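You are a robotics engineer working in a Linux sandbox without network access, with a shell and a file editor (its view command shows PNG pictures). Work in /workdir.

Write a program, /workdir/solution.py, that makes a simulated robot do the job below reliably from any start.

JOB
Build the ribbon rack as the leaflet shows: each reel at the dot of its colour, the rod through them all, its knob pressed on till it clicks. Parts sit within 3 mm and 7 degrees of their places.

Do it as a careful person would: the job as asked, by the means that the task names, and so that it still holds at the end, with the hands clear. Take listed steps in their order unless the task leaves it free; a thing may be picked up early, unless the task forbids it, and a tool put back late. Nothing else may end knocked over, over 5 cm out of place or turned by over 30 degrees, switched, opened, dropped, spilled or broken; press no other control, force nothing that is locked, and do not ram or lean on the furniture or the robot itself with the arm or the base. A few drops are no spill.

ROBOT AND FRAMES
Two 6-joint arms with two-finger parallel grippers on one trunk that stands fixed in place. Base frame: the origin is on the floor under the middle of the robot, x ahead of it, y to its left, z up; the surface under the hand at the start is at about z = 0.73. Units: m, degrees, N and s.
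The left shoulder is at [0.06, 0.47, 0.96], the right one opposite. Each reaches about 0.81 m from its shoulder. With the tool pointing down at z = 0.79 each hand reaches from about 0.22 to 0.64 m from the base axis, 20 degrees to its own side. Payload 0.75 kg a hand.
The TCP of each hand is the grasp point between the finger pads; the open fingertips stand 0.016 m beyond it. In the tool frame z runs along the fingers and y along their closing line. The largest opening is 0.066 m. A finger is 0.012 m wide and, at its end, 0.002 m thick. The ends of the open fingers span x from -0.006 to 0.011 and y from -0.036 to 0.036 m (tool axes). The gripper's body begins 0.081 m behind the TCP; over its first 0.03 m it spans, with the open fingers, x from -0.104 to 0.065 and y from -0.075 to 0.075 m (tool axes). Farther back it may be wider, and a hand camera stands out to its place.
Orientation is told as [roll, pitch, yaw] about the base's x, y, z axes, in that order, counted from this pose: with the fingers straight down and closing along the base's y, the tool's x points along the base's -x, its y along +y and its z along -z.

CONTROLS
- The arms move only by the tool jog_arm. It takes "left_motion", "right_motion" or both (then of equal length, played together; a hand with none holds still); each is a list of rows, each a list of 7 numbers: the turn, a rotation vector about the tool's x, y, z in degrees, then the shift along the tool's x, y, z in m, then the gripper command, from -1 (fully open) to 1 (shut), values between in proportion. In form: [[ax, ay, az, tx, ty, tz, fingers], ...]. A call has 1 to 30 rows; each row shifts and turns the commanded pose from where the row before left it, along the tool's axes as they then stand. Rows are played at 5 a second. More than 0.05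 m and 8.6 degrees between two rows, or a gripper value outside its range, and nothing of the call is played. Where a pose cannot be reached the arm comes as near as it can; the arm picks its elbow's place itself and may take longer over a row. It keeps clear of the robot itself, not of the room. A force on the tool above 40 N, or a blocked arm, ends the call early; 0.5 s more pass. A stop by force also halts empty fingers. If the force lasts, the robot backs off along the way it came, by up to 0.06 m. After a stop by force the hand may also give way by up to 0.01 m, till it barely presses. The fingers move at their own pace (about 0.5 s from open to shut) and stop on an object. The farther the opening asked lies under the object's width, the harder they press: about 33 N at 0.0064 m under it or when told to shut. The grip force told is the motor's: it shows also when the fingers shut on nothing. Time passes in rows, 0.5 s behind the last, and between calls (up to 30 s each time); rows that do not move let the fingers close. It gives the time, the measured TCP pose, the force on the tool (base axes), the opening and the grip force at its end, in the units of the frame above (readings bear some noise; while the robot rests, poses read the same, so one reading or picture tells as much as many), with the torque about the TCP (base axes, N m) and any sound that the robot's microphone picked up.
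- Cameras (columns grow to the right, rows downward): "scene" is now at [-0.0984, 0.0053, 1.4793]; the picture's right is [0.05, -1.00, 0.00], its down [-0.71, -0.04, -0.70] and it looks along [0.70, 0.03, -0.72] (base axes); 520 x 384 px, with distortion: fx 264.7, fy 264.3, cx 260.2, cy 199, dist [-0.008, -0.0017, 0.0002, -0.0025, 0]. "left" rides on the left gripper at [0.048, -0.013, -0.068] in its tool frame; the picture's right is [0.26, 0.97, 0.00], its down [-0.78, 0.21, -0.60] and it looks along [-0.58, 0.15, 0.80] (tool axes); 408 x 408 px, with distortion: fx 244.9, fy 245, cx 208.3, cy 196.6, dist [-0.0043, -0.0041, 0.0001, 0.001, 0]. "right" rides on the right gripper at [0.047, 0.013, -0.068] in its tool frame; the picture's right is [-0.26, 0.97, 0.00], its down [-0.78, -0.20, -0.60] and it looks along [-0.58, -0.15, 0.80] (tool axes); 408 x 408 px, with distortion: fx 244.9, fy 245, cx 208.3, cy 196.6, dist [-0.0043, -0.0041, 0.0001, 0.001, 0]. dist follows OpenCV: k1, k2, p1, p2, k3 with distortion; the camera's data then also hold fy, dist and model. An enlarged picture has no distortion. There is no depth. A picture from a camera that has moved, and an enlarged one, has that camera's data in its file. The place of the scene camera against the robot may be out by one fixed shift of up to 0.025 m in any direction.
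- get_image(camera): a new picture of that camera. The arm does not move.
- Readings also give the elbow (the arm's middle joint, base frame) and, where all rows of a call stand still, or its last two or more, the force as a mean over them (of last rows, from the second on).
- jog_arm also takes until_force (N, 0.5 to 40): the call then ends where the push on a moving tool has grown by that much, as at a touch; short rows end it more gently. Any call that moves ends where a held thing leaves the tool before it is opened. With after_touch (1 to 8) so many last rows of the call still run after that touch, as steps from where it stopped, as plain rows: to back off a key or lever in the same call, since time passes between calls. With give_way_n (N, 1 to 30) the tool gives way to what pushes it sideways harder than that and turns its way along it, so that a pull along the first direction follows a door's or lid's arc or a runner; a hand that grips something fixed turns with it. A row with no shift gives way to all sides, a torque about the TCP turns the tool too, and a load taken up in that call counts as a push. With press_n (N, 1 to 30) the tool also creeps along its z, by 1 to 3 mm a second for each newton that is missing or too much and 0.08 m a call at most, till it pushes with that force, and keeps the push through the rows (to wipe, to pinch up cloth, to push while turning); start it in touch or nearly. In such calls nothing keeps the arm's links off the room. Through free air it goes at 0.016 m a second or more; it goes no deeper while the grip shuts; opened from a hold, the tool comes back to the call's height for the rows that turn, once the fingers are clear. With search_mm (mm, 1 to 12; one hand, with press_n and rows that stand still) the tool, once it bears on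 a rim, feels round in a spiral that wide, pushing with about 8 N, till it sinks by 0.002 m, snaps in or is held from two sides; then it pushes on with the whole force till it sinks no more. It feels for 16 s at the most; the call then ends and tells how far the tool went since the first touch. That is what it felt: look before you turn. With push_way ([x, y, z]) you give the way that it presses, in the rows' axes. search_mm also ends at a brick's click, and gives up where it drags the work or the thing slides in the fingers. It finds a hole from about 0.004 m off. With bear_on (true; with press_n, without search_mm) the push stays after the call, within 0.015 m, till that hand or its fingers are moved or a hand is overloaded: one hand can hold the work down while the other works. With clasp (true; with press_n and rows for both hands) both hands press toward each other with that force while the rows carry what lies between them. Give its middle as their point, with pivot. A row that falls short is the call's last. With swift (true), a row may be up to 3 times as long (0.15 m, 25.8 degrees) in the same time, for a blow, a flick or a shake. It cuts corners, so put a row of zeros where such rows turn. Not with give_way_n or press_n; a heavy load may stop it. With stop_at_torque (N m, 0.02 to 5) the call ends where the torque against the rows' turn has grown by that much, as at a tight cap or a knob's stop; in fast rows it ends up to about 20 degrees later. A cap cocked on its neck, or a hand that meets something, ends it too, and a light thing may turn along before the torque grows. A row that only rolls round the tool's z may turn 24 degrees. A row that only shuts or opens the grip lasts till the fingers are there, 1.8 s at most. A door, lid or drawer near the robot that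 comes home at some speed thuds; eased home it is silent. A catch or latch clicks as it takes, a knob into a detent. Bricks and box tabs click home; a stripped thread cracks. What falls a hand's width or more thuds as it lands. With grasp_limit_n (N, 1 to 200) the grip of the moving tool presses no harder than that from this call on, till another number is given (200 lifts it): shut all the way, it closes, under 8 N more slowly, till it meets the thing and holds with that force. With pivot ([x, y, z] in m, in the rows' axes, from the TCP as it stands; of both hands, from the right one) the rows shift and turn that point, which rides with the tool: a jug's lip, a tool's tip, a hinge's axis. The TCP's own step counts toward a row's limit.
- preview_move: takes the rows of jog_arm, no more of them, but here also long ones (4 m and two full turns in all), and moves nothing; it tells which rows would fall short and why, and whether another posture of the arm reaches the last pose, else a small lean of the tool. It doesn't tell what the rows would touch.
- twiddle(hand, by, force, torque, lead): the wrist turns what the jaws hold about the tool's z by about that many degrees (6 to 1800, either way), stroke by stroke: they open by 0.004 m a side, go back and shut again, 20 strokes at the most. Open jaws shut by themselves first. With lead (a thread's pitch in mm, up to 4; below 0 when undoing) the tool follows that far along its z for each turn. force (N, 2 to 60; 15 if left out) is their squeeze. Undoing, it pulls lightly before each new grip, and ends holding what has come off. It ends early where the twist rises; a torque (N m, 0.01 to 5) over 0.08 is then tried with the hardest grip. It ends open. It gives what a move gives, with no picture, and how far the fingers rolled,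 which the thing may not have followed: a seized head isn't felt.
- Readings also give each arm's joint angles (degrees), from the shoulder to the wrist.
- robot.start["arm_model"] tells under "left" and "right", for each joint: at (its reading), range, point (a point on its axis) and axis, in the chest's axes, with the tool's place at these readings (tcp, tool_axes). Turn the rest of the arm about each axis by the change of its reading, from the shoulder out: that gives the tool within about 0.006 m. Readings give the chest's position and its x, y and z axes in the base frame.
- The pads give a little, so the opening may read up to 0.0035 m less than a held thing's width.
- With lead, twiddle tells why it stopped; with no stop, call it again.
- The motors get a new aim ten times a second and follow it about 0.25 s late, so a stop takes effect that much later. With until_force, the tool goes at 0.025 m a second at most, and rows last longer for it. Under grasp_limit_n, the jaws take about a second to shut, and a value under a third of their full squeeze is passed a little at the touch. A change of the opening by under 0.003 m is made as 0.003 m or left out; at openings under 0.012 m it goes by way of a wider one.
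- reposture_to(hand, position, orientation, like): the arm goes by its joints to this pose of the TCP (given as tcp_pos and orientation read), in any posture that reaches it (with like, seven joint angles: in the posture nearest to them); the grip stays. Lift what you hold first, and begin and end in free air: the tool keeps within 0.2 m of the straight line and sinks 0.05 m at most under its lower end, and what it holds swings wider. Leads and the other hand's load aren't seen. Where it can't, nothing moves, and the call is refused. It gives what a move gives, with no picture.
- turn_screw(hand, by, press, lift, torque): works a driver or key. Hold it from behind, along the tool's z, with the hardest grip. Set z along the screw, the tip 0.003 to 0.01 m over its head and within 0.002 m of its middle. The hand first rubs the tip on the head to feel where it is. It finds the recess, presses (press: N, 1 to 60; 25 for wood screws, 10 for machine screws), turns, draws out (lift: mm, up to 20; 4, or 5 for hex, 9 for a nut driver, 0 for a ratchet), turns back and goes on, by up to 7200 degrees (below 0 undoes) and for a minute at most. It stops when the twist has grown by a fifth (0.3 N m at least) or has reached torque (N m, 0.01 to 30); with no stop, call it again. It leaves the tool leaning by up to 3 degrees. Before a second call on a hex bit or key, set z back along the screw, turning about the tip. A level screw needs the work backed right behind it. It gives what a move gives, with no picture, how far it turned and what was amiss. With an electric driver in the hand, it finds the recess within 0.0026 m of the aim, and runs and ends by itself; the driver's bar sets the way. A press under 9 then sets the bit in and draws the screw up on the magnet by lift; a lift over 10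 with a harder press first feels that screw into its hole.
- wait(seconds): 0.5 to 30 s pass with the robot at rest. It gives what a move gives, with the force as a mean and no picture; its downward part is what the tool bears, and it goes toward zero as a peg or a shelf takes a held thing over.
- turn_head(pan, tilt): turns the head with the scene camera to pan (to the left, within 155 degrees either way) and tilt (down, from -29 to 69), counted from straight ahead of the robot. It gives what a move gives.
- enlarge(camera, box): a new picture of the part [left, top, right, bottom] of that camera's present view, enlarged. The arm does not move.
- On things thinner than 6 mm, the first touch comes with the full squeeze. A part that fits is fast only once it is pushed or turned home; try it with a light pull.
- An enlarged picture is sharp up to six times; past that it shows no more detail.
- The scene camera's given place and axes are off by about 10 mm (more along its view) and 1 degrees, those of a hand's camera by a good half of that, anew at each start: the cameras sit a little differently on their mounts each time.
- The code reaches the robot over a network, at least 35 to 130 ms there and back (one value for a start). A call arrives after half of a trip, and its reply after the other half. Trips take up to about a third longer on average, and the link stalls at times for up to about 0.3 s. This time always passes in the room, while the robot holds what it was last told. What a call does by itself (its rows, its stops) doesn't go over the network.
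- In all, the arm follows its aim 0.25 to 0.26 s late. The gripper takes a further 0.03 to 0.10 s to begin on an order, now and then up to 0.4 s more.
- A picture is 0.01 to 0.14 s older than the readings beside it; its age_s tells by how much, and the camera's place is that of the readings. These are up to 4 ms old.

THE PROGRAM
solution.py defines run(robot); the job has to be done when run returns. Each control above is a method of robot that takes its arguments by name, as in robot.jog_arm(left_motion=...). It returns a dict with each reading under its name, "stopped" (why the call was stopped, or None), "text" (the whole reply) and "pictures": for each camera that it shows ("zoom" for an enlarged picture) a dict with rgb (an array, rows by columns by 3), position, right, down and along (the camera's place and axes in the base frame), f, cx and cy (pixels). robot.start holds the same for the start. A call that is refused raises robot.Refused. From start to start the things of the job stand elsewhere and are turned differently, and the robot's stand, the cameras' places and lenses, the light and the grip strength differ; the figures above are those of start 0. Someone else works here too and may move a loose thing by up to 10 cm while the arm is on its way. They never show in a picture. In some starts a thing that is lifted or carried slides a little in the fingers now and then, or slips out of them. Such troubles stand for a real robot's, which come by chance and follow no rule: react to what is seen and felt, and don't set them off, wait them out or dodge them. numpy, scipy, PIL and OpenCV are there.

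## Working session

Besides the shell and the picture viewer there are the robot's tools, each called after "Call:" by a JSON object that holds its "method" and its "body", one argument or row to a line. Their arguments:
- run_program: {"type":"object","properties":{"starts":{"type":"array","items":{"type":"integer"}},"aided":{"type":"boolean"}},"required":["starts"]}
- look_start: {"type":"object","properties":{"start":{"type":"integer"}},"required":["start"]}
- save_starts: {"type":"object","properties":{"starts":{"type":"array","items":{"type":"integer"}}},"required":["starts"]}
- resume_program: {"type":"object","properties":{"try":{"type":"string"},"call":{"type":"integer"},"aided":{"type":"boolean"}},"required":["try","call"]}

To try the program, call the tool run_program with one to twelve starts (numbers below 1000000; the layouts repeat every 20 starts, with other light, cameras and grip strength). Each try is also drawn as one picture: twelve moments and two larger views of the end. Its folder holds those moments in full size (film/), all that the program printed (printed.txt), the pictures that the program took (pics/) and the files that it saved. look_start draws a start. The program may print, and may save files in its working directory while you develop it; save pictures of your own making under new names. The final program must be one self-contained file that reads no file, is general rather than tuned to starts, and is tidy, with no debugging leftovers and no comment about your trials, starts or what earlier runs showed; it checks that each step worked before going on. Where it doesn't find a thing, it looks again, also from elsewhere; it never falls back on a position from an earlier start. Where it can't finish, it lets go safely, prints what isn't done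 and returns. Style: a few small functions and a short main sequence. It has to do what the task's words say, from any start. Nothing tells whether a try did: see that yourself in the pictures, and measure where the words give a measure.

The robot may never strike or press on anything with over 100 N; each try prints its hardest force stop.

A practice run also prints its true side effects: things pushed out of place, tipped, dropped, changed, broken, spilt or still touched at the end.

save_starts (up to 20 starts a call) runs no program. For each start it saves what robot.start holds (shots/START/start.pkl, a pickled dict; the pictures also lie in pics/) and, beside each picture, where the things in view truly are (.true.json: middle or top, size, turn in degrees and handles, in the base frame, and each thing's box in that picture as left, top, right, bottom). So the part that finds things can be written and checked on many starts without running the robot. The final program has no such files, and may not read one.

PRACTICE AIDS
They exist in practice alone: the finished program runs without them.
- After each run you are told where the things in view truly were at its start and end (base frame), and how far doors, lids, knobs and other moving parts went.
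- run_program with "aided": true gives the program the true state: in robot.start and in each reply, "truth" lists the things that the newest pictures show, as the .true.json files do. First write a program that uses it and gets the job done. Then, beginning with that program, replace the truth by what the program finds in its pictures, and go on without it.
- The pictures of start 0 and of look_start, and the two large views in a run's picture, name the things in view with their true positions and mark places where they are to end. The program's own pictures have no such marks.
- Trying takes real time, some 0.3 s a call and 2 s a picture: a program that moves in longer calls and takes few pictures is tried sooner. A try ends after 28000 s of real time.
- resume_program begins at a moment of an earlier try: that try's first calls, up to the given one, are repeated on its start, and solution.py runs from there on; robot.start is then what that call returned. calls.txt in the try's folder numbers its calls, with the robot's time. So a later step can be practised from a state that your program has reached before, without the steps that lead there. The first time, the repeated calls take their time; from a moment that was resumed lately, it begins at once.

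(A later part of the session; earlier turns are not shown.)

```bash
cd /workdir && cat src/a_head.py src/b_shapes.py src/c_kit.py
```

```text
"""Builds the ribbon rack: ends, dividers, reels, rod, knob and rails, in the leaflet's order.

The arms' own readings are too coarse for the fits, so every grasp and placement is steered by
eye: 3-D models of the mat, the parts and the fingers are fitted to the edges in the pictures.
Lengths are in millimetres and angles in degrees, except where the robot's controls are called.
"""
from collections import Counter, namedtuple
from contextlib import contextmanager, suppress
from functools import cache
from itertools import product

import cv2
import numpy as np
from scipy.ndimage import binary_erosion, median
from scipy.optimize import linear_sum_assignment
from scipy.spatial import ConvexHull
from scipy.spatial.transform import Rotation

X, Y, Z = np.eye(3)
RANDOM = np.random.default_rng(0)


class Stuck(Exception):
    """A step could not be done."""


class Missing(Exception):
    """A thing is not where it was thought to be."""

    def __init__(self, thing):
        super().__init__(thing.name)
        self.thing = thing


# ---------------------------------------------------------------- poses

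def pose(at=(0, 0, 0), turn=(0, 0, 0)):
    """A 4 x 4 pose from a position and a rotation vector."""
    T = np.eye(4)
    T[:3, :3] = cv2.Rodrigues(np.radians(np.array(turn, float)))[0]
    T[:3, 3] = at
    return T


def turned(axis, angle):
    return pose(turn=np.asarray(axis) * angle)


def raised(T, height):
    return pose(height * Z) @ T


def backed(T, way):
    return T @ pose(-way * Z)


def inverse(T):
    out = np.eye(4)
    out[:3, :3] = T[:3, :3].T
    out[:3, 3] = -T[:3, :3].T @ T[:3, 3]
    return out


def carry(T, points):
    return np.asarray(points, float) @ T[:3, :3].T + T[:3, 3]


def twist(T):
    """Position and rotation vector of a pose, as six numbers."""
    return np.r_[T[:3, 3], Rotation.from_matrix(T[:3, :3]).as_rotvec(degrees=True)]


def poses_from(steps):
    """Poses from rows of six numbers: position and rotation vector."""
    poses = np.tile(np.eye(4), (len(steps), 1, 1))
    poses[:, :3, :3] = Rotation.from_rotvec(steps[:, 3:], degrees=True).as_matrix()
    poses[:, :3, 3] = steps[:, :3]
    return poses


def variations(*ranges):
    """Poses for all combinations of six ranges, each given as (half its width, its step) or 0."""
    axes = [np.arange(-r[0], r[0] + 1e-6, r[1]) if r else [0.0] for r in ranges]
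    return poses_from(np.stack(np.meshgrid(*axes), -1).reshape(-1, 6))


def between(A, B, share):
    step = twist(inverse(A) @ B) * share
    return A @ pose(step[:3], step[3:])


def apart(A, B):
    """The distance and the angle between two poses."""
    step = twist(inverse(A) @ B)
    return np.linalg.norm(step[:3]), np.linalg.norm(step[3:])


def unit(v):
    return v / np.maximum(np.linalg.norm(v, axis=-1, keepdims=True), 1e-9)


# ---------------------------------------------------------------- shapes

PAINTS = {
    'unknown': (128, 128, 128), 'hole': (128, 128, 128), 'dot': (128, 128, 128), 'mat': (69, 74, 87),
    'wood': (179, 137, 91), 'brown': (92, 60, 43), 'black': (45, 38, 34), 'slot': (55, 39, 23),
    'white': (172, 152, 132), 'steel': (178, 162, 149), 'red': (167, 58, 50), 'pink': (195, 114, 124),
    'yellow': (205, 156, 53), 'green': (76, 114, 69), 'blue': (66, 82, 130), 'purple': (114, 70, 117),
}
PAINT_NAMES = list(PAINTS)
PAINT_LOGS = np.log(np.array(list(PAINTS.values())) + 25)
UNKNOWN, HOLE, DOT, MAT, WOOD, BROWN, BLACK = range(7)


class Solid:
    """A convex piece of one colour, with points along its edges."""

    def __init__(self, corners, paint, spacing=1.5):
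        corners = np.array(corners, float)
        hull = ConvexHull(corners)
        self.paint = PAINT_NAMES.index(paint)
        self.corners = corners[hull.vertices]
        self.planes = hull.equations[np.unique(hull.equations.round(4) + 0.0, axis=0, return_index=True)[1]]
        self.middle = (corners.min(0) + corners.max(0)) / 2
        self.radius = np.linalg.norm(corners - self.middle, axis=1).max()
        edges = []
        for i, face in enumerate(hull.simplices):
            for k, j in enumerate(hull.neighbors[i]):
                first, second = hull.equations[i, :3], hull.equations[j, :3]
                if j < i or first @ second > 0.9999:
                    continue
                a, b = corners[np.delete(face, k)]
                length = np.linalg.norm(b - a)
                if length > 0.5:
                    n = int(np.ceil(length / spacing))
                    points = a + np.outer((np.arange(n) + 0.5) / n, b - a)
                    edges.append(np.c_[points, np.tile(np.r_[(b - a) / length, first, second], (n, 1))])
        self.edges = np.vstack(edges)
        self.cloud = np.vstack([self.corners, self.edges[:, :3]])
        self.cloud = self.cloud[np.unique(np.floor(self.cloud / 4), axis=0, return_index=True)[1]]

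    def hit(self, eye, rays):
        """Distances along the rays to the solid, and the faces that they meet."""
        slope = rays @ self.planes[:, :3].T
        with np.errstate(divide='ignore', invalid='ignore'):
            t = -(self.planes[:, :3] @ eye + self.planes[:, 3]) / slope
        entries = np.where(slope < 0, t, -np.inf)
        face = entries.argmax(1)
        near = entries[np.arange(len(rays)), face]
        far = np.where(slope >= 0, t, np.inf).min(1)
        return np.where((near < far) & (near > 0), near, np.inf), face


def box(xs, ys, zs, paint, spacing=1.5):
    return Solid([(x, y, z) for x in xs for y in ys for z in zs], paint, spacing)


def prism(outline, ys, paint):
    """An outline in x and z, drawn out along y."""
    return Solid([(x, y, z) for x, z in outline for y in ys], paint)


def lathe(profile, paint, axis='y', at=(0, 0, 0), sides=32):
    """A round piece from (place along the axis, radius) pairs."""
    a = (np.arange(sides) + 0.5) * 2 * np.pi / sides
    grow = 2 / (1 + np.cos(np.pi / sides))
    points = np.vstack([np.c_[r * grow * np.cos(a), np.full(sides, s), r * grow * np.sin(a)] for s, r in profile])
    return Solid((points if axis == 'y' else points[:, [0, 2, 1]]) + at, paint)


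class Body:
    """A rigid thing that rides on its parent."""

    def __init__(self, name, solids=(), parent=None, local=None):
        self.name, self.parent = name, parent
        self.local = np.eye(4) if local is None else local
        self.solids = list(solids)
        drawn = [s.edges for s in self.solids if s.paint != UNKNOWN]
        self.edges = np.vstack(drawn) if drawn else np.zeros((0, 12))
        self.middles = np.array([s.middle for s in self.solids]).reshape(-1, 3)
        self.radii = np.array([s.radius for s in self.solids])

    @property
    def world(self):
        return self.local if self.parent is None else self.parent.world @ self.local

    def within(self, other):
        return inverse(other.world) @ self.world

    def ride_on(self, parent):
        self.local, self.parent = self.within(parent), parent

    def rides_on(self, other):
        return self is other or (self.parent is not None and self.parent.rides_on(other))


def cast(bodies, frame, rays):
    """Distance, paint, face normal and id of the solids that rays from a frame's origin meet."""
    rays = unit(rays)
    depth, normal = np.full(len(rays), np.inf), np.zeros((len(rays), 3))
    paint, owner = np.full(len(rays), UNKNOWN), np.zeros(len(rays), np.int64)
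    for body in bodies:
        T = inverse(body.world) @ frame
        eye, local = T[:3, 3], rays @ T[:3, :3].T
        offsets = body.middles - eye
        grazing = (offsets ** 2).sum(1) - body.radii ** 2
        near = offsets @ local.T > np.where(grazing > 0, np.sqrt(np.abs(grazing)), -np.inf)[:, None]
        for solid, mask in zip(body.solids, near):
            which = np.flatnonzero(mask)
            if len(which):
                t, face = solid.hit(eye, local[which])
                closer = t < depth[which]
                which = which[closer]
                depth[which], paint[which], owner[which] = t[closer], solid.paint, id(solid)
                normal[which] = solid.planes[face[closer], :3] @ T[:3, :3]
    return depth, paint, normal, owner


class Bulk:
    """Bodies frozen in one frame, to measure how near they come to others."""

    def __init__(self, bodies, frame=np.eye(4)):
        placed = [(inverse(frame) @ body.world, solid) for body in bodies for solid in body.solids]
        self.planes = [solid.planes @ inverse(T) for T, solid in placed]
        self.middles = np.array([carry(T, solid.middle) for T, solid in placed])
        self.radii = np.array([solid.radius for _, solid in placed])
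        self.corners = np.vstack([carry(T, solid.corners[::len(solid.corners) // 24 + 1]) for T, solid in placed])
        self.cloud = np.vstack([carry(T, solid.cloud) for T, solid in placed])

    def distance(self, points, most):
        squares = (points ** 2).sum(1) - 2 * self.middles @ points.T + (self.middles ** 2).sum(1)[:, None]
        near = squares < (self.radii[:, None] + most) ** 2
        for k in np.flatnonzero(near.any(1)):
            most = min(most, (points[near[k]] @ self.planes[k][:, :3].T + self.planes[k][:, 3]).max(1).min())
        return most

    def gap(self, T, other, most=12):
        """The distance to the other bulk when this one's frame is at T, up to `most`."""
        return self.distance(carry(inverse(T), other.cloud), other.distance(carry(T, self.corners), most))


# ---------------------------------------------------------------- the kit

MAT_HEIGHT, MAT_THICKNESS = 739.0, 9.0
SLOT_PITCH, SLOT_FLOOR, BASE_TOP, AXLE = 34.0, 20.0, 32.0, 60.0
ROD_TIP, ROD_NECK, ROD_BUTT = 122.0, -104.0, -122.0
REEL_STANDS = [(x, y) for x in (-40.5, 84.5) for y in (230.3, 305.3, 380.3)]
COLOURS = [PAINT_NAMES.index(name) for name in ('red', 'pink', 'yellow', 'blue', 'purple', 'green')]


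def plate_shape(paint):
    outline = [(-22, 0), (22, 0), (22, 48), (16, 54), (-16, 54), (-22, 48)]
    return [prism(outline, (-3, 3), paint), lathe([(-3.05, 4.9), (3.05, 4.9)], 'hole', at=(0, 0, 40), sides=20)]


def end_shape():
    pins = [lathe([(24, 2.5), (33, 2.5), (36, 1.2)], 'steel', 'z', (x, 0, 0), 12) for x in (-50, 50)]
    return plate_shape('brown') + [box((-58, 58), (-3, 3), (12.6, 24), 'brown')] + pins


def reel_shape():
    flanges = [lathe([(y * 12, 28), (y * 10.4, 28)], 'white') for y in (-1, 1)]
    rings = [lathe([(-12 - out, r), (12 + out, r)], paint)
             for out, r, paint in ((0.04, 21.9, 'dot'), (0.08, 14, 'white'), (0.12, 8, 'hole'))]
    return flanges + [lathe([(-10.4, 26.7), (10.4, 26.7)], 'dot')] + rings


def rod_shape():
    return [lathe([(ROD_NECK, 3.7), (ROD_TIP - 6, 3.7), (ROD_TIP, 1.4)], 'steel', sides=16),
            lathe([(ROD_BUTT, 8.5), (ROD_BUTT + 3, 11), (ROD_NECK - 2, 11), (ROD_NECK, 9)], 'brown', sides=24)]


def knob_shape():
    return [lathe([(-11, 10), (-10, 11), (8, 11), (11, 8)], 'red', sides=24),
            lathe([(-11.05, 5.3), (0, 5.3)], 'hole', sides=16)]


def rail_shape():
    holes = [lathe([(-4.05, 3.5), (4.05, 3.5)], 'hole', 'z', (0, y, 0), 16) for y in (-102, 102)]
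    return [box((-6, 6), (-114, 114), (-4, 4), 'brown')] + holes


def base_shape():
    """The base, with a row of dots on either side; the pictures tell which of the two rows is there."""
    solids = [box((-62, 62), (-125, 125), (2, BASE_TOP), 'wood')]
    solids += [box((-22.3, 22.3), slot_y(k) + np.array([-3.3, 3.3]), (31.9, 32.05), 'slot') for k in range(7)]
    for y in slot_y(np.arange(6) + 0.5):
        solids += [lathe([(31.9, 6.5), (32.05, 6.5)], 'dot', 'z', (x, y, 0), 20) for x in (-34, 34)]
        solids += [prism([(s * 9.5, 32), (s * 24, 32), (s * 24, 39.3), (s * 20.8, 39.3)], (y - 11, y + 11), 'wood')
                   for s in (-1, 1)]
    return solids


def slot_y(k):
    return (k - 3) * SLOT_PITCH


def mat_body():
    """The mat with its grid; the origin is in the middle of its top."""
    layers = ((-0.8, 0), 'mat'), ((-9, -0.8), 'wood')
    mat = Body('mat', [box((-164.7, 164.7), (-439.7, 439.7), zs, paint, 3) for zs, paint in layers],
               local=pose((400, 0, MAT_HEIGHT)))
    grid = [(x, y, 0, *Y, *Z, *Z) for x in range(-150, 151, 50) for y in range(-424, 425, 3)]
    grid += [(x, y, 0, *X, *Z, *Z) for y in range(-425, 426, 50) for x in range(-149, 150, 3)]
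    mat.edges = np.vstack([mat.edges, grid])
    return mat


def holders_shape():
    solids = [box((63.2, 127.2), (-411.8, -179.8), (0, 10), 'wood'), box((-101.8, -37.8), (-359.9, -229.9), (0, 10), 'wood')]
    solids += [box((-62, -38), (y - 7, y + 7), (0, 18), 'unknown') for y in (-76, 70)]
    solids += [box((x - 11, x + 11), (y - 6, y + 6), (0, 12), 'unknown') for x in (-97.7, -141.9) for y in (-60, 60)]
    solids += [box((x - 22, x + 22), (y - 12, y + 12), (0, 7), 'unknown') for x, y in REEL_STANDS]
    return solids + [box((-138, -110), (201, 221), (0, 5), 'unknown')]


FINGERS_DOWN = np.diag([-1.0, 1.0, -1.0, 1.0])
Grip = namedtuple('Grip', 'pose across opening cost')


def post(at, heading, tilt):
    """A hand's pose with the fingers tilted from straight down toward the heading."""
    return pose(at) @ turned(Z, heading) @ turned(Y, -tilt) @ FINGERS_DOWN


def grip(point, depth, heading, tilt, widths, cost, roll=np.eye(4)):
    """The fingertips `depth` beyond a point of a part; at heading 0 they close along the part's y."""
    return Grip(pose(point) @ roll @ post((0, 0, 0), heading, tilt) @ pose((-2.8, 0, depth - 16)), *widths, cost)


# For each kind of part: the grips to fit it with, and further ones to pick it up however it has fallen.
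PLATE_GRIPS = [grip((0, 0, 30), 0, 0, t, (6, 20), ((t - 35) / 25) ** 2) for t in (0, 10, 20, 28, 35, 42, 50, 57)]
PLATE_SPARE = [grip((0, 0, 32), 0, 0, t, (6, 20), 1) for t in (-70, -45, -20, 70)]
PLATE_SPARE += [grip((0, 0, 27), 0, 0, t, (6, 20), 2) for t in (-135, -100, 100, 135, 180)]
PLATE_SPARE += [grip((0, 0, z), 1.6 - 4.4 * abs(np.cos(np.radians(t))), 90, s * t, (44, 56), 1) for s in (-1, 1)
                for z, t in [*product((41, 33), (38, 45, 52, 60, 68, 78, 90)), *product((42,), (102, 114, 125, 135))]]
PLATE_SPARE += [grip((0, 0, 27), 1.6 - 4.4 * abs(np.sin(np.radians(t))), 0, t, (54, 66), 2, turned(X, s * 90))
                for s in (-1, 1) for t in (-35, 0, 35)]
CROSSBAR_GRIPS = [grip((x, 0, 18.3), 1.6 - 5.2 * abs(np.sin(np.radians(t))), 0, t, (11, 22), 2, turned(X, s * 90))
                  for x in (-35, 35) for s in (-1, 1) for t in (-40, -20, 0, 20, 40)]
REEL_GRIPS = [grip((0, 0, 0), 8, 90, t, (54, 66), ((t - 10) / 40) ** 2) for t in range(-40, 41, 8)]
REEL_SPARE = [grip((0, 0, 0), 4, 90, s * t, (54, 66), 1) for s in (-1, 1) for t in (48, 56, 64, 72, 80, 90)]
REEL_SPARE += [grip((0, 0, 20), 6, 0, 0, (24, 36), 1)]
ROD_GRIPS = [grip((0, -115, 0), 7, 90, t, (22, 32), ((t - 25) / 20) ** 2) for t in (5, 12, 18, 25, 32, 40)]
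ROD_SPARE = [grip((0, y, 0), depth, 90, t, (7, 18), 2 - depth / 4) for y in (-85, -30, 30) for t in (-25, 0, 25) for depth in (2.5, 5)]
BACKING_GRIPS = [grip((0, -116, 0), 5, 90, t, (22, 32), ((t - 60) / 20) ** 2) for t in (30, 40, 50, 60)]
KNOB_GRIPS = [grip((0, 1, 0), 3, -90, t, (22, 32), ((t - 45) / 20) ** 2) for t in (15, 25, 35, 40, 45, 55, 65)]
KNOB_SPARE = [grip((0, 0, 0), 3, -90, t, (22, 32), 1) for t in (-90, -70, -55, -45, -30, -15, 0, 78, 90)]
RAIL_GRIPS = [grip((0, y, 0), 3 - t / 20, 90, t, (12, 18), (y / 90) ** 2 + (t / 40) ** 2 + lean / 5, turned(Y, lean))
              for y in (0, -40, -78, -105) for t in (0, 15, 25, 35, 42) for lean in (0, 8)]
RAIL_SPARE = [grip((0, y, 0), 3, 90, t, (8, 18), 1, turned(Y, 90)) for y in (0, -40, -78) for t in (-20, 0, 20)]
RAIL_SPARE += [grip((0, -105, 0), 0, 90, t, (across, 20), 3, turned(Y, roll + lean)) for t in (35, 52)
               for across, roll in ((12, 0), (8, 90)) for lean in (-12, 0, 12)]


class Part(Body):
    """A piece of the kit, with the ways to hold it and the turns that leave it looking the same."""

    def __init__(self, name, solids, mat, at, grips=(), spare=(), spins=1, reversible=True):
        super().__init__(name, solids, mat, pose(at))
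        self.grips, self.spare, self.last_place = grips, spare, None
        self.corners = np.vstack([solid.corners for solid in solids])
        self.middle, self.size = (self.corners.min(0) + self.corners.max(0)) / 2, np.ptp(self.corners, axis=0).max()
        self.turns = np.array([turned(Y, 360 * k / spins) @ turned(Z, 180 * n)
                               for k in range(spins) for n in range(1 + reversible)])

    def miss(self, place):
        """How far the part is from a place, as shift and turn, taken in the nearest of its like poses."""
        misses = self.within(place) @ self.turns
        return twist(misses[np.trace(misses, axis1=1, axis2=2).argmax()])

    def sits(self, place, shift=4.0, turn=7.0):
        miss = np.abs(self.miss(place))
        return miss[:3].max() < shift and miss[3:].max() < turn

    def skin(self):
        """Points spread over the part's surface, each with its normal and its paint."""
        alone, rows = [Body(self.name, self.solids)], []
        for turn in (Rotation.create_group('I') * Rotation.from_rotvec((0.3, 0.2, 0))).as_rotvec(degrees=True):
            frame = pose(self.middle, turn) @ pose(-3000 * Z)
            rays = unit(np.c_[RANDOM.uniform(-0.6, 0.6, (3000, 2)) * self.size, np.full(3000, 3000)])
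            depth, paint, normal, _ = cast(alone, frame, rays)
            hit = paint > DOT
            rows.append(np.c_[carry(frame, rays[hit] * depth[hit, None]), normal[hit] @ frame[:3, :3].T, paint[hit]])
        return RANDOM.permutation(np.vstack(rows))[:4000].astype(np.float32)


class Kit:
    """Every thing of the job, first where the mat's holders would have it."""

    def __init__(self):
        self.mat = mat = mat_body()
        leaflet = prism([(200, -9), (330, -9), (330, 260), (290, 260)], (-290, 290), 'unknown')
        self.table = Body('table', [box((-185, 320), (-500, 460), (-40, -9), 'wood', 500), leaflet], mat)
        self.holders = Body('holders', holders_shape(), mat)
        self.base = Part('base', base_shape(), mat, (70, 0, 0), reversible=False)
        self.ends = [Part('end', end_shape(), mat, (-69.8, y, 0), PLATE_GRIPS, PLATE_SPARE + CROSSBAR_GRIPS)
                     for y in (-249.9, -339.9)]
        self.dividers = [Part('divider', plate_shape('white'), mat, (95.2, -199.8 - 48 * k, 0), PLATE_GRIPS, PLATE_SPARE)
                         for k in range(5)]
        self.reels = [Part('reel', reel_shape(), mat, (x, y, 28), REEL_GRIPS, REEL_SPARE, 48) for x, y in REEL_STANDS]
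        self.rod = Part('rod', rod_shape(), mat, (-50.4, -0.5, 16), ROD_GRIPS, ROD_SPARE, 36, False)
        self.knob = Part('knob', knob_shape(), mat, (-124, 211.4, 11), KNOB_GRIPS, KNOB_SPARE, 36, False)
        self.knob.clicked = False
        self.rails = [Part('rail', rail_shape(), mat, (x, 0, 11), RAIL_GRIPS, RAIL_SPARE, 2) for x in (-97.7, -141.9)]
        self.parts = self.ends + self.dividers + self.reels + [self.rod, self.knob] + self.rails
        self.things = [mat, self.holders, self.base] + self.parts

    def on_base(self, x, y, z, turn=0):
        return Body('place', (), self.base, turned(Z, turn) @ pose((x, y, z)))


def finger_shape(side):
    """One finger, with its tip's inner face at y = 0."""
    corners = [(x, y, 16) for x in (-2.1, 7.8) for y in (-0.1, 1.7)]
    corners += [(19, 5.8, -45.6), (19.9, 29.5, -46.1), (-23.3, 5.8, -42.6), (-23.3, 29.5, -42.6)]
    return [Solid(np.array(corners) * (1, side, 1), 'black', 1.0),
            lathe([(side * 7, 13), (side * 34, 13)], 'unknown', at=(17, 0, -49), sides=10),
            box((-25, 22), (side * 7, side * 40), (-81, -42), 'unknown')]


def finger_pair(opening, hand=None):
    return [Body('finger', finger_shape(side), hand, pose(side * opening / 2 * Y)) for side in (-1, 1)]


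def palm_shape():
    """The gripper's body, its bracket, the camera and the wrist, in the tool's frame."""
    return [box((-30, 35), (-75, 75), (-150, -81), 'unknown'), box((-106, -30), (-26, 26), (-150, -81), 'unknown'),
            box((35, 66), (-30, 30), (-105, -60), 'unknown'), box((-35, 35), (-35, 35), (-235, -150), 'unknown')]
```

```bash
cd /workdir && cat src/g_plan.py src/z_main.py
```

```text
# ---------------------------------------------------------------- choosing grips and ways

Way = namedtuple('Way', 'cost arm grip turn place landing')


@cache
def hand_bulks(opening):
    """The fingers, and the palm both at a grip and drawn back from it."""
    return Bulk(finger_pair(opening)), Bulk([Body('palm', palm_shape(), local=pose(-way * Z)) for way in (0, 35)])


def stance(arm, poses, opening, others, slack=0):
    """The cost and the number of the best of these hand poses that is in reach and leaves room, less the slack."""
    fingers, palm = hand_bulks(opening)
    costs = np.where(poses[:, 2, 2] < -0.2, arm.strain(poses), np.inf) + 0.5 * np.abs(poses[:, 2, 1])
    best = np.inf, 0
    for k in np.argsort(costs):
        if costs[k] >= best[0]:
            break
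        room = palm.gap(poses[k], others)
        if room > 2:
            room = min(room, 2.5 * (fingers.gap(poses[k], others, 5) + slack))
        if room > 2 and costs[k] + 6 / room - 0.5 < best[0]:
            best = costs[k] + 6 / room - 0.5, k
    return best


def first_leg(bench, part, goal, stops, grips, spare=(), slack=0):
    """The first leg of the easiest way to the goal, by stops where the part changes hands or grips if need be."""
    others, places = bench.surroundings(part), [part, goal, *stops]
    holds = [(arm, grip, n >= len(grips)) for arm in bench.arms if not arm.held for n, grip in enumerate([*grips, *spare])]
    stances = np.array([[stance(arm, place.world @ part.turns @ grip.pose, grip.opening, others, slack * (place is part))
                         for arm, grip, _ in holds] for place in places])
    extra = [[np.inf if is_spare and place.parent is bench.kit.base else grip.cost + 1.5 for _, grip, is_spare in holds]
             for place in places]
    extra += np.array([[2.0 * (place.name == 'clearing')] for place in places])
    legs = stances[:, None, :, 0] + (stances[..., 0] + extra)[None]
    legs[:, 0] = np.inf
    to_go = np.where(np.arange(len(places)) == 1, 0, np.inf)
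    for _ in range(4):
        to_go = np.minimum(to_go, (legs.min(2) + to_go).min(1))
    costs = legs[0] + to_go[:, None]
    place, hold = np.unravel_index(costs.argmin(), costs.shape)
    (arm, grip, _), (taking, setting) = holds[hold], part.turns[stances[[0, place], hold, 1].astype(int)]
    return Way(costs.min(), arm, grip, taking, places[place], places[place].world @ setting @ grip.pose)


def clearings(bench, part):
    """Free places on the mat where the part can rest, or from where a rail tips onto its broad side."""
    kit = bench.kit
    bulk, others = Bulk([part], part.world), bench.surroundings(part, kit.mat, kit.table)
    standing, lying, tipping = ((0, 0, 0), 0), ((90, 0, 0), 0), ((0, 48, 0), 5)
    postures = {'end': (standing, lying), 'divider': (standing, lying), 'knob': (lying,),
                'rail': (tipping if abs(part.world[2, 0]) > 0.7 else standing,)}
    places = []
    for tilt, height in postures.get(part.name, (standing,)):
        for T in distinct(part, np.array([turned(Z, yaw) @ pose(turn=tilt) for yaw in range(0, 360, 45)]), 8):
            middle, low = carry(T, part.middle), carry(T, part.corners)[:, 2].min()
            for x, y in [(-50, 0), (-120, 0), *product((-105, 12), (-370, -290, -170, 170, 290, 370))]:
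                place = Body('clearing', (), kit.mat, pose((x - middle[0], y - middle[1], height - low)) @ T)
                if bulk.gap(place.world, others) >= 12 and (np.abs(carry(place.local, part.corners)) < (165, 440, 99)).all():
                    places.append(place)
    return [place for place in places if not part.sits(place)]


def plan(bench, part, goal, stops):
    """How to take the part next and where to set it; one that lies awkwardly goes by way of the mat."""
    way = first_leg(bench, part, goal, stops, part.grips)
    for slack, bearable in (1, 14), (2.5, 99), (6, 99):
        if way.cost > bearable:
            way = first_leg(bench, part, goal, stops + clearings(bench, part), part.grips, part.spare, slack)
    if way.cost == np.inf:
        raise Stuck(f'no hand can bring the {part.name} to its place')
    return way


def clear_path(bench, arm, T):
    """Joint angles along the lowest way to T that keeps the hand and its load clear."""
    moving = arm.bodies + ([arm.held] if arm.held else [])
    hand, others = Bulk(moving, arm.hand.world), Bulk([b for b in bench.bodies + [TRUNK] if b not in moving + arm.limbs])
    needed = min(hand.gap(P, others, 20) for P in (arm.hand.local, T)) * 0.8
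    paths = []
    for lift in (0, 25, 50, 80, 120, 170):
        stops = [raised(arm.hand.local, lift), raised(T, lift), T] if lift else [T]
        stops = [arm.q] + [arm.joints(arm.within_reach(P)) for P in stops]
        path = np.vstack([arm.arc(a, b) for a, b in zip(stops, stops[1:])])
        room = min(hand.gap(arm.tool(q), others, 20) for q in np.vstack([path, (path[1:] + path[:-1]) / 2]))
        paths.append((room, path))
        if room >= needed:
            break
    return max(paths, key=lambda path: path[0])[1]


# ---------------------------------------------------------------- the job

Step = namedtuple('Step', 'part goal stops')


def calibrate(bench, arm):
    """Shows the hand's camera the fingers, at two openings and before various backgrounds, till it is known how it sits."""
    shots = []
    for heading, tilt in (0, 35), (-30, 20), (10, 55), (-60, 35):
        travel(bench, arm, bench.kit.mat.world @ post((-20, arm.side * 200, 170), arm.side * heading, tilt))
        for width in 28, FULL_OPENING:
            arm.set_fingers(width)
            shots.append((arm.camera.view(), finger_pair(arm.opening, arm.hand)))
        if bench.calibrate(arm, shots):
            return


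def survey(bench):
    """Finds the mat and the base, and learns how the cameras sit and how the arms' readings err."""
    if not bench.find_mat():
        travel_both(bench, {arm: post((330, arm.side * 480, 1020), 0, 10) for arm in bench.arms})
        if not bench.find_mat():
            raise Stuck('the mat was not found')
    bench.find_base()
    for arm in bench.arms:
        calibrate(bench, arm)
        for (x, y, z), heading, tilt in ((-20, 200, 170), 0, 10), ((40, 330, 160), -90, 20), ((-40, 300, 170), -40, 20):
            travel(bench, arm, bench.kit.mat.world @ post((x, arm.side * y, z), arm.side * heading, tilt))
            bench.look(arm)
    locate_base(bench)


def colour_costs(bench, spots, middle):
    """For each spot, which is a list of solids, how unlike each paint it looks."""
    costs, seen = np.zeros((len(spots), len(PAINTS))), np.zeros(len(spots))
    for x, y, heading in ((-110, 0, 0), (-70, 50, -30), (-70, -50, 30), (-140, 30, 0), (-30, 90, -60)):
        travel(bench, bench.left, post(middle + (x, y, 150), heading, 10))
        bench.look(bench.left, {bench.kit.base: SLIDING}, [(bench.head, middle, 300)])
        for sighting in (Sighting(view, bench.bodies) for view in bench.views):
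            for k, spot in enumerate(spots):
                shows = binary_erosion(np.isin(sighting.solid, [id(solid) for solid in spot]))
                costs[k] += np.minimum(sighting.unlike[shows], 0.7).sum(0)
                seen[k] += shows.sum()
        if seen.min() > 8:
            break
    if (seen <= 8).sum() > len(spots) // 6:
        raise Stuck('the colours could not be seen')
    return costs / np.maximum(seen, 8)[:, None]


def share_colours(costs):
    return [COLOURS[k] for k in linear_sum_assignment(costs[:, COLOURS])[1]]


def match_reels(bench):
    """Returns the reels in the order of the dots that have their colours, and whether the base is turned round."""
    kit = bench.kit
    ribbons = [[solid for solid in reel.solids if solid.paint == DOT] for reel in kit.reels]
    colours = share_colours(colour_costs(bench, ribbons, np.mean([reel.world[:3, 3] for reel in kit.reels], 0)))
    for ribbon, colour in zip(ribbons, colours):
        for solid in ribbon:
            solid.paint = colour
    dots = [solid for solid in kit.base.solids if solid.paint == DOT]
    costs = colour_costs(bench, [[dot] for dot in dots], carry(kit.base.world, BASE_TOP * Z))
    row = (costs[:, WOOD] - costs[:, COLOURS].min(1)).reshape(6, 2).sum(0).argmax()
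    for dot, blank, colour in zip(dots[row::2], dots[1 - row::2], share_colours(costs[row::2])):
        dot.paint, blank.paint = colour, WOOD
    return [kit.reels[colours.index(dot.paint)] for dot in dots[row::2]], row == 1


def leaflet(kit, reels, turned_round):
    """The leaflet's steps in three stages; each stage locks in the parts of the one before."""
    slots = [kit.on_base(0, slot_y(k), SLOT_FLOOR) for k in (6, 0, 5, 4, 3, 2, 1)]
    bays = [kit.on_base(0, slot_y(k + 0.5), AXLE) for k in range(6)]
    standing = [Step(plate, slot, slots) for plate, slot in zip(kit.ends + kit.dividers, slots)]
    standing += [Step(reel, bay, bays) for reel, bay in zip(reels, bays)]
    rests = [Body('place', (), kit.mat, kit.rod.local @ turned(Z, turn)) for turn in (0, 180)]
    rod = Step(kit.rod, kit.on_base(0, -1, AXLE - 1, 180 * turned_round), rests)
    knob = Step(kit.knob, kit.on_base(0, 116, AXLE - 1, 180 * turned_round), [])
    return standing, [rod], [knob] + [Step(rail, kit.on_base(x, 0, 48), []) for rail, x in zip(kit.rails, (50, -50))]


def open_steps(steps):
    return [step for step in steps if not getattr(step.part, 'clicked', step.part.sits(step.goal))]


def advance(bench, step):
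    """Brings a part one leg nearer to its goal."""
    others = [part for part in bench.kit.parts if part is not step.part]
    stops = [stop for stop in step.stops if not any(part.sits(stop, 8, 180) for part in others)]
    way = plan(bench, step.part, step.goal, stops)
    take(bench, step.part, way)
    put(bench, way.arm, way.place)
    if way.place is step.goal:
        for arm in bench.arms:
            arm.setbacks.clear()


def inspect(bench, parts):
    """Looks over the rack from both sides and from above; raises Missing for a part that is not in it."""
    base, before = bench.kit.base, [part.local for part in parts]
    rise(bench)
    travel_both(bench, {arm: base.world @ post((-110, arm.side * 190, 150), -arm.side * 60, 15) for arm in bench.arms})
    bench.check(bench.right, {base: SLIDING})
    closely = [(camera, carry(base.world, (0, 0, AXLE)), 300) for camera in (bench.head, bench.right.camera)]
    bench.check(bench.left, {base: SLIDING, **dict.fromkeys(parts, RESTING)}, closely)
    restore(parts, before)


def work(bench, steps):
    """Works at the first open step till none is left, and makes good what goes wrong on the way."""
    parts, effort, trouble = [step.part for step in steps], Counter(), None
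    while max(effort.values(), default=0) < 24:
        part = next((step.part for step in open_steps(steps)), None)
        effort[part] += 1
        try:
            recover(bench)
            if not open_steps(steps):
                return inspect(bench, parts)
            draw_base(bench)
            advance(bench, open_steps(steps)[0])
        except Missing as missing:
            bench.lost.append(missing.thing if missing.thing in parts else bench.kit.base)
            trouble = f'the {missing} keeps going astray'
        except Stuck as stuck:
            for arm in bench.arms:
                arm.setbacks.append(arm.hand.local)
            effort[part] += 5
            trouble = stuck
    raise Stuck(trouble)


def withdraw(bench):
    """Puts down whatever is still held and takes the hands clear."""
    for put_down, arm in product((set_aside, leave), bench.arms):
        with suppress(Stuck, Missing):
            if arm.held:
                put_down(bench, arm)
    with suppress(Stuck, Missing):
        rise(bench)
        step_aside(bench)


def run(robot):
    bench, stages = Bench(robot), []
    try:
        survey(bench)
        stages = leaflet(bench.kit, *match_reels(bench))
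        for steps in stages:
            work(bench, steps)
    except Stuck as trouble:
        left = Counter(step.part.name for steps in stages for step in open_steps(steps))
        print(f'Stopped: {trouble}. Not in place:', ', '.join(f'{n} x {name}' for name, n in left.items()) or 'not known')
    withdraw(bench)
```

```bash
cd /workdir && cat src/h_moves.py
```

```text
# ---------------------------------------------------------------- moving the hands

def travel(bench, arm, T):
    """Moves the hand to T, or as near as it reaches."""
    T = arm.within_reach(T)
    for _ in range(3):
        if max(apart(arm.hand.local, T)) > 14:
            arm.follow(clear_path(bench, arm, T))
    if max(apart(arm.hand.local, T)) > 25:
        raise Stuck(f'the {arm.name} hand is held up')


def travel_both(bench, targets):
    """Moves each hand to its target; the one that withdraws farther to its own side goes first."""
    for arm in sorted(targets, key=lambda arm: (arm.hand.local - targets[arm])[1, 3] * arm.side):
        travel(bench, arm, targets[arm])


def beside(bench, arm, y):
    """A post for the idle hand on its own side, with its camera on the place y along the base."""
    return bench.kit.base.world @ post((-10, y + arm.side * 215, 135), -arm.side * 90, 20)


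def lift(arm, height):
    arm.glide(raised(arm.hand.local, 16), 4)
    arm.glide(arm.within_reach(raised(arm.hand.local, height - 16)), 10)


def rise(bench):
    """Takes both hands straight up till they are above everything on the mat."""
    for arm in bench.arms:
        arm.width = 0 if arm.held else max(arm.width, 20)
        if arm.hand.local[2, 3] < MAT_HEIGHT + 110:
            lift(arm, MAT_HEIGHT + 130 - arm.hand.local[2, 3])
        arm.width = 0 if arm.held else FULL_OPENING


def step_aside(bench, x=-40, y=300):
    travel_both(bench, {arm: bench.kit.mat.world @ post((x, arm.side * y, 170), -arm.side * 40, 20) for arm in bench.arms})


def grasp(bench, part, way):
    """Closes the hand on the part, while the other hand, if empty, goes to watch the place it is meant for."""
    arm, idle, base = way.arm, way.arm.mate, bench.kit.base
    free = {part: RESTING, base: SLIDING}

    def target():
        return part.world @ way.turn @ way.grip.pose

    arm.width = min(way.grip.opening + 20, FULL_OPENING)
    targets = {arm: raised(backed(target(), 35), 30)}
    if not idle.held:
        ys = [(inverse(base.world) @ T)[1, 3] for T in (targets[arm], way.place.world)]
        idle.width, targets[idle] = FULL_OPENING, beside(bench, idle, max(ys, key=lambda y: y * idle.side))
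    travel_both(bench, targets)
    if not idle.held:
        bench.check(idle, {base: SLIDING})
    bench.check(arm, free)
    others, roomy = bench.surroundings(), min(way.grip.opening + 10, FULL_OPENING)
    arm.width = max(roomy, way.grip.opening, key=lambda width: round(hand_bulks(width)[0].gap(target(), others, 4)))
    for _ in range(3):
        arm.glide(backed(target(), 28), 10)
        bench.check(arm, free)
        arm.settle(backed(target(), 26), 1.5)
        arm.glide(backed(target(), 12), 6)
        arm.settle(backed(target(), 11), 2.2, 2)
        arm.glide(target(), 6)
        if arm.settle(target(), 1.2, 3) < 3.5:
            break
    else:
        arm.glide(backed(target(), 32), 6)
        raise Missing(part)
    arm.set_fingers(0)
    arm.way = way
    if abs(arm.opening - way.grip.across) > 3.5:
        let_go(arm)
        raise Missing(part)


def take(bench, part, way):
    grasp(bench, part, way)
    bench.look(way.arm, {part: RESTING, bench.kit.base: SLIDING})
    way.arm.held, way.arm.grasp.local = part, np.eye(4)
    part.last_place = Body('place', (), part.parent, part.local)
    part.ride_on(way.arm.grasp)


def let_go(arm):
    arm.held = None
    arm.set_fingers(arm.way.grip.opening)
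    arm.glide(backed(arm.hand.local, 32), 6)


@contextmanager
def holding(bench, thing, way):
    """Holds a thing that stays on what it rests on."""
    grasp(bench, thing, way)
    try:
        yield
    finally:
        let_go(way.arm)


# ---------------------------------------------------------------- fitting the parts

class Delivery:
    """A held part on its way to a place, which it enters from a vantage along that vantage's longest axis."""

    def __init__(self, bench, arm, place):
        self.bench, self.arm, self.place, self.part, self.base = bench, arm, place, arm.held, bench.kit.base
        self.lower, self.vantage = LOWERING[self.part.name if place.parent is self.base else 'mat']
        self.axis = np.abs(self.vantage) == np.abs(self.vantage).max()
        self.axes = place.local[:3, :3] if place.parent is self.base else np.eye(3)
        poses = place.world @ self.part.turns @ arm.hand.within(self.part)
        cost, k = stance(arm, poses, arm.way.grip.opening, bench.surroundings(self.part))
        if cost == np.inf:
            k = np.argmin([sum(apart(T, arm.way.landing)) for T in poses])
        self.part.local = self.part.local @ inverse(self.part.turns[k])

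    def hand(self, at=(0, 0, 0), offset=np.eye(4)):
        """The hand's pose that holds the part this far from its place."""
        return self.place.parent.world @ pose(self.axes @ at) @ self.place.local @ offset @ self.arm.hand.within(self.part)

    def miss(self, point=(0, 0, 0)):
        """How far a point of the part is from its place."""
        return carry(self.part.within(self.place.parent) - self.place.local, point) @ self.axes

    def look(self, point=(0, 0, 20), *overhead):
        """Looks with the hand, with the other hand at a point of the part, and with the head at any further ones."""
        sights = [(self.arm.mate.camera, point)] + [(self.bench.head, at) for at in overhead]
        closely = [(camera, carry(self.part.world, at), 140) for camera, at in sights]
        return self.bench.check(self.arm, {self.arm.grasp: IN_HAND, self.base: SLIDING}, closely)

    def set_down(self, depth):
        """Lowers the part onto its seat, and a little more if the joints have stuck short of it."""
        self.arm.glide(self.hand((0, 0, -depth)), 3)
        if self.miss()[2] > 1:
            self.arm.glide(self.hand((0, 0, -depth - 1)), 3)

    def seated(self):
        self.look()
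        return self.part.sits(self.place, 2.2, 6)

    def force(self, *along_place):
        return self.place.world[:3, :3] @ along_place

    def back_off(self):
        self.arm.glide(self.hand(self.axis * self.vantage), 5)

    def attempt(self):
        """Tries once to bring the part into its place; draws it back if that fails."""
        travel(self.bench, self.arm, self.hand(self.vantage))
        done = False
        try:
            self.look(*[(0, 0, 20)] * 2)
            done = self.lower(self)
        finally:
            if not done:
                self.back_off()
        return done


def lower_on_mat(job):
    job.arm.glide(job.hand((0, 0, 14)), 8)
    job.look()
    job.arm.settle(job.hand((0, 0, 7)), 1.0, 3)
    job.set_down(2)
    job.look()
    return job.part.sits(job.place, 5, 5)


def lower_plate(job):
    """Dips one lower corner into the slot, draws it to the slot's corner and stands the plate up."""
    arm, s = job.arm, job.arm.side

    def at(x, y, z, lean, tip):
        corner = turned(X, -s * lean) @ turned(Y, -tip) @ pose((22, -3 * s, 0))
        return job.hand((x - 22.3, s * (3.3 - y), BASE_TOP - SLOT_FLOOR + z), corner)

    arm.glide(at(3, 1.5, 10, 7, 7), 8)
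    job.look()
    arm.settle(at(3, 1.5, 2.5, 7, 7))
    stations = [((3, 1.5, -1, 7, 7), (0, 0, -2.2), 3), ((2, -0.5, -2.5, 7, 7), (0, 2.2, -2.2), 4),
                ((0, 0, -5, 3, 6), (-3, 1.5, -3), 4), ((0, 0, -6, 0, 0), (-3, 1.5, -4.5), 5),
                ((0.3, 0.3, -12, 0, 0), (0, 0, -6), 5), ((0.3, 0.3, -12, 0, 0), (0, 0, -3), 2)]
    arm.press([(at(*p), job.force(f[0], s * f[1], f[2]), n) for p, f, n in stations], job.part.world[:3, 3])
    return job.seated()


def lower_reel(job):
    arm = job.arm
    arm.glide(job.hand((0, 0, 50)), 8)
    job.look((0, 0, 0))
    arm.settle(job.hand((0, 0, 45)), 0.7)
    arm.glide(job.hand((0, 0, 34)), 4)
    if job.miss()[2] < 38:
        arm.glide(job.hand((0, 0, 12)), 5)
        job.look((0, 0, 0))
        job.set_down(0.5)
    return job.seated()


def lower_rail(job):
    """Lowers the rail onto its pins, and rubs it about on their tips if they miss the holes."""
    arm, (near, far) = job.arm, np.outer((102, -102), job.arm.side * Y)
    arm.glide(job.hand((0, 0, 22)), 8)
    job.look(far, near, far)
    arm.settle(job.hand((0, 0, 15)), 0.7)
    job.look(far, near, far)
    arm.settle(job.hand((0, 0, 14)), 0.7, 3)
    arm.glide(job.hand((0, 0, 5)), 3)
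    for stroke in ((0, 4), (0, -4)), ((2.5, -3), (2.5, 3)), ((-2.5, 3), (-2.5, -3)):
        if job.miss()[2] > 7.5:
            stations = [job.hand((x, y, 7)) for x, y in stroke] + [job.hand((0, 0, 5))]
            arm.press([(T, job.force(0, 0, -1), 3) for T in stations], job.part.world[:3, 3])
    if job.miss()[2] < 8.5:
        job.set_down(1)
    job.look(far, near, far)
    return (np.abs([job.miss(near), job.miss(far)]) < (4.5, 4.5, 8)).all()


def thread_rod(job):
    """Leads the tip through one plate after the other, and tries again a little aside where it meets one."""
    bench, arm, watcher, s = job.bench, job.arm, job.arm.mate, job.arm.side
    for k in range(7):
        touch, middle = slot_y(k) - 2 - ROD_TIP, (0, 90 - 25 * k, 0)
        if k in (0, 2):
            travel(bench, watcher, beside(bench, watcher, 30 * s) if k else job.base.world @ post((15, 10 * s, 170), 90 * s, 5))
            bench.look(watcher)
        for x, z in ((0, 0), (0, 0), (0, 2), (0, -2), (2, 0), (-2, 0)):
            if k == 0 or job.miss()[1] > touch - 8:
                arm.glide(job.hand((x, touch - 10, z + 1.5)), 5)
                job.look(middle, middle)
                arm.settle(job.hand((x, touch - 4, z + 1.5)), 1.0, 3)
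                job.look(middle, middle)
            arm.glide(job.hand((x, touch + 9, z + 1.5)), 3)
            job.look(middle, middle)
            if job.miss()[1] > touch + 5:
                break
        else:
            return False
    arm.glide(job.hand((0, 1, 1)), 3)
    job.look()
    return job.miss()[1] > -3


def squeeze(arm, force, point):
    """Pushes briefly with this force, against the other hand; returns whether something was heard to snap home."""
    rests = {a: a.aim for a in (arm, arm.mate)}
    bends = {arm: arm.bend(force, point), arm.mate: arm.mate.bend(-force, point)}
    replies = [jog({a: rests[a] + np.outer((0.25, 0.5, 0.75, 1, 1), bends[a]) for a in rests}, swift=True),
               jog({a: np.linspace(a.aim, rests[a], 6)[1:] for a in rests})]
    return any(sound in str(reply.get('heard')) for reply in replies for sound in ('snap', 'click'))


def press_on_knob(job):
    """Slips the knob over the rod's tip, with the other hand behind the rod's head, and presses till it clicks."""
    bench, arm, knob, rod, mouth = job.bench, job.arm, job.part, job.bench.kit.rod, (0, -10, 0)
    backing = first_leg(bench, rod, Body('place', (), job.base, rod.within(job.base)), (), BACKING_GRIPS)
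    if backing.cost == np.inf:
        raise Stuck("no hand can back the rod's head")
    with holding(bench, rod, backing):
        arm.glide(job.hand((0, 24, 0)), 8)
        job.look(mouth, mouth)
        arm.settle(job.hand((0, 18, 1)), 0.7)
        arm.glide(job.hand((0, 1, 1)), 2)
        job.look(mouth, mouth)
        if knob.within(rod)[1, 3] < ROD_TIP + 2:
            knob.clicked = any(squeeze(arm, job.force(0, -push, 0), knob.world[:3, 3]) for push in (14, 19, 24, 29, 34, 38, 42))
    return knob.clicked


LOWERING = {'end': (lower_plate, (0, 0, 70)), 'divider': (lower_plate, (0, 0, 70)), 'reel': (lower_reel, (0, 0, 68)),
            'rail': (lower_rail, (0, 0, 55)), 'rod': (thread_rod, (0, -262, 15)), 'knob': (press_on_knob, (0, 40, 20)),
            'mat': (lower_on_mat, (0, 0, 45))}


def put(bench, arm, place):
    """Carries the held part to the place, lets go of it once it sits there and sees that it stays."""
    job = Delivery(bench, arm, place)
    if np.abs(job.miss()[~job.axis]).max() < 4 and job.part.sits(place, np.inf, 10):
        job.back_off()
    else:
        lift(arm, 45)
    if not any(job.attempt() for _ in range(4)):
        raise Stuck(f'the {job.part.name} would not go into its place')
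    job.part.ride_on(place.parent)
    let_go(arm)
    bench.check(arm, {job.part: RESTING, job.base: SLIDING}, [(arm.mate.camera, job.part.world[:3, 3], 140)])


def set_aside(bench, arm):
    """Puts the held part down on the free place of the mat that the hand reaches best, or else where it was."""
    part, others = arm.held, bench.surroundings(arm.held)
    places = clearings(bench, part)
    costs = [stance(arm, place.world @ part.turns @ arm.hand.within(part), arm.way.grip.opening, others)[0]
             + apart(place.world, part.world)[0] / 200 for place in places]
    place = places[np.argmin(costs)] if min(costs, default=np.inf) < np.inf else part.last_place
    y = place.within(bench.kit.base)[1, 3]
    travel(bench, arm.mate, beside(bench, arm.mate, max(0, y, key=lambda y: y * arm.mate.side)))
    put(bench, arm, place)


def leave(bench, arm):
    """Lowers the held part straight onto whatever is under it and lets go."""
    load, others, T = Bulk(arm.bodies + [arm.held], arm.hand.local), bench.surroundings(arm.held), arm.hand.local
    while load.gap(T, others) > 1 and T[2, 3] > MAT_HEIGHT:
        T = raised(T, -2)
    arm.glide(T, 4)
    let_go(arm)


def draw_base(bench):
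    """Draws the base by one of its wedges to where both hands reach all of it well."""
    base = bench.kit.base
    for leeway in (1.3, 1, 1, 1):
        x, y, _, _, _, yaw = twist(base.local)
        if (np.abs([x - 56, y, yaw]) < leeway * np.array([14, 25, 6])).all():
            return
        goal = Body('place', (), bench.kit.mat, pose((54, np.clip(y, -12, 12), 0)))
        dx, dy, _, _, _, turn = twist(goal.within(base))
        drag = 6 * unit(np.array([dx, dy, np.radians(turn) * 75])) * (1, 1, 75)
        grips = [grip((-19, y, 36.5), 0, 0, t, (22, 32), abs(drag[2] + 19 * drag[1] + y * drag[0]) / 60)
                 for y in slot_y(np.arange(6) + 0.5) for t in (20, 30, 40, 48)]
        way = first_leg(bench, base, goal, (), grips)
        if way.cost == np.inf:
            return
        with holding(bench, base, way):
            force = base.world[:3, :3] @ np.r_[drag[:2], 0]
            start, end = way.arm.hand.local, goal.world @ way.arm.hand.within(base)
            way.arm.press([(start, force, 3), (end, force, 18), (end, 0 * force, 3)], start[:3, 3])
            base.local = goal.local
        locate_base(bench)


# ---------------------------------------------------------------- finding what has gone astray

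def locate_base(bench):
    for x, y in ((-40, 300), (-100, 380), (30, 400)):
        step_aside(bench, x, y)
        if bench.find_base():
            return
    raise Stuck('the base was not found')


def locate_part(bench, part):
    """Looks for a part with all three cameras, from one side after the other, till they agree on its pose."""
    part.ride_on(bench.kit.mat)
    skin, sightings, poses = part.skin(), [], part.world[None]
    point = np.r_[carry(part.world, part.middle)[:2], MAT_HEIGHT + 20]
    for swing, distances, enough in (0, (170, 170), 0.6), (20, (70, 230), 0.55), (-20, (230, 70), 0.5), (0, (170, 170), 0.3):
        spot = np.clip(point, (270, -400, 0), (560, 400, MAT_HEIGHT + 60))
        headings = [np.degrees(np.arctan2(spot[1] - 470 * arm.side, spot[0] - 60)) + swing for arm in bench.arms]
        travel_both(bench, {arm: pose(spot, heading * Z) @ post((-distance, 0, 140), 0, 10)
                            for arm, heading, distance in zip(bench.arms, headings, distances)})
        bench.look(bench.right)
        for width in (1000, part.size + 90):
            bench.look(bench.left, {}, [(camera, point, width) for camera in (bench.head, bench.left.camera, bench.right.camera)])
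            sightings = sightings[-9:] + [Sighting(view, bench.bodies) for view in bench.views[1:]]
            poses = likely_poses(part, skin, sightings, poses)
            point = carry(poses[0], part.middle)
        if best_fit(bench, part, skin, sightings, poses) > enough:
            if (np.abs(carry(part.within(bench.kit.base), part.middle)[:2]) < (62, 125)).all():
                part.ride_on(bench.kit.base)
            return
    raise Stuck(f'the {part.name} was not found')


def recover(bench):
    """Finds all that is lost. A part that is still held is put down and then sought anew."""
    if bench.lost:
        rise(bench)
    if bench.kit.base in bench.lost:
        bench.lost.remove(bench.kit.base)
        locate_base(bench)
    for part in list(bench.lost):
        locate_part(bench, part)
        bench.lost.remove(part)
    for arm in bench.arms:
        if part := arm.held:
            set_aside(bench, arm)
            raise Missing(part)
```

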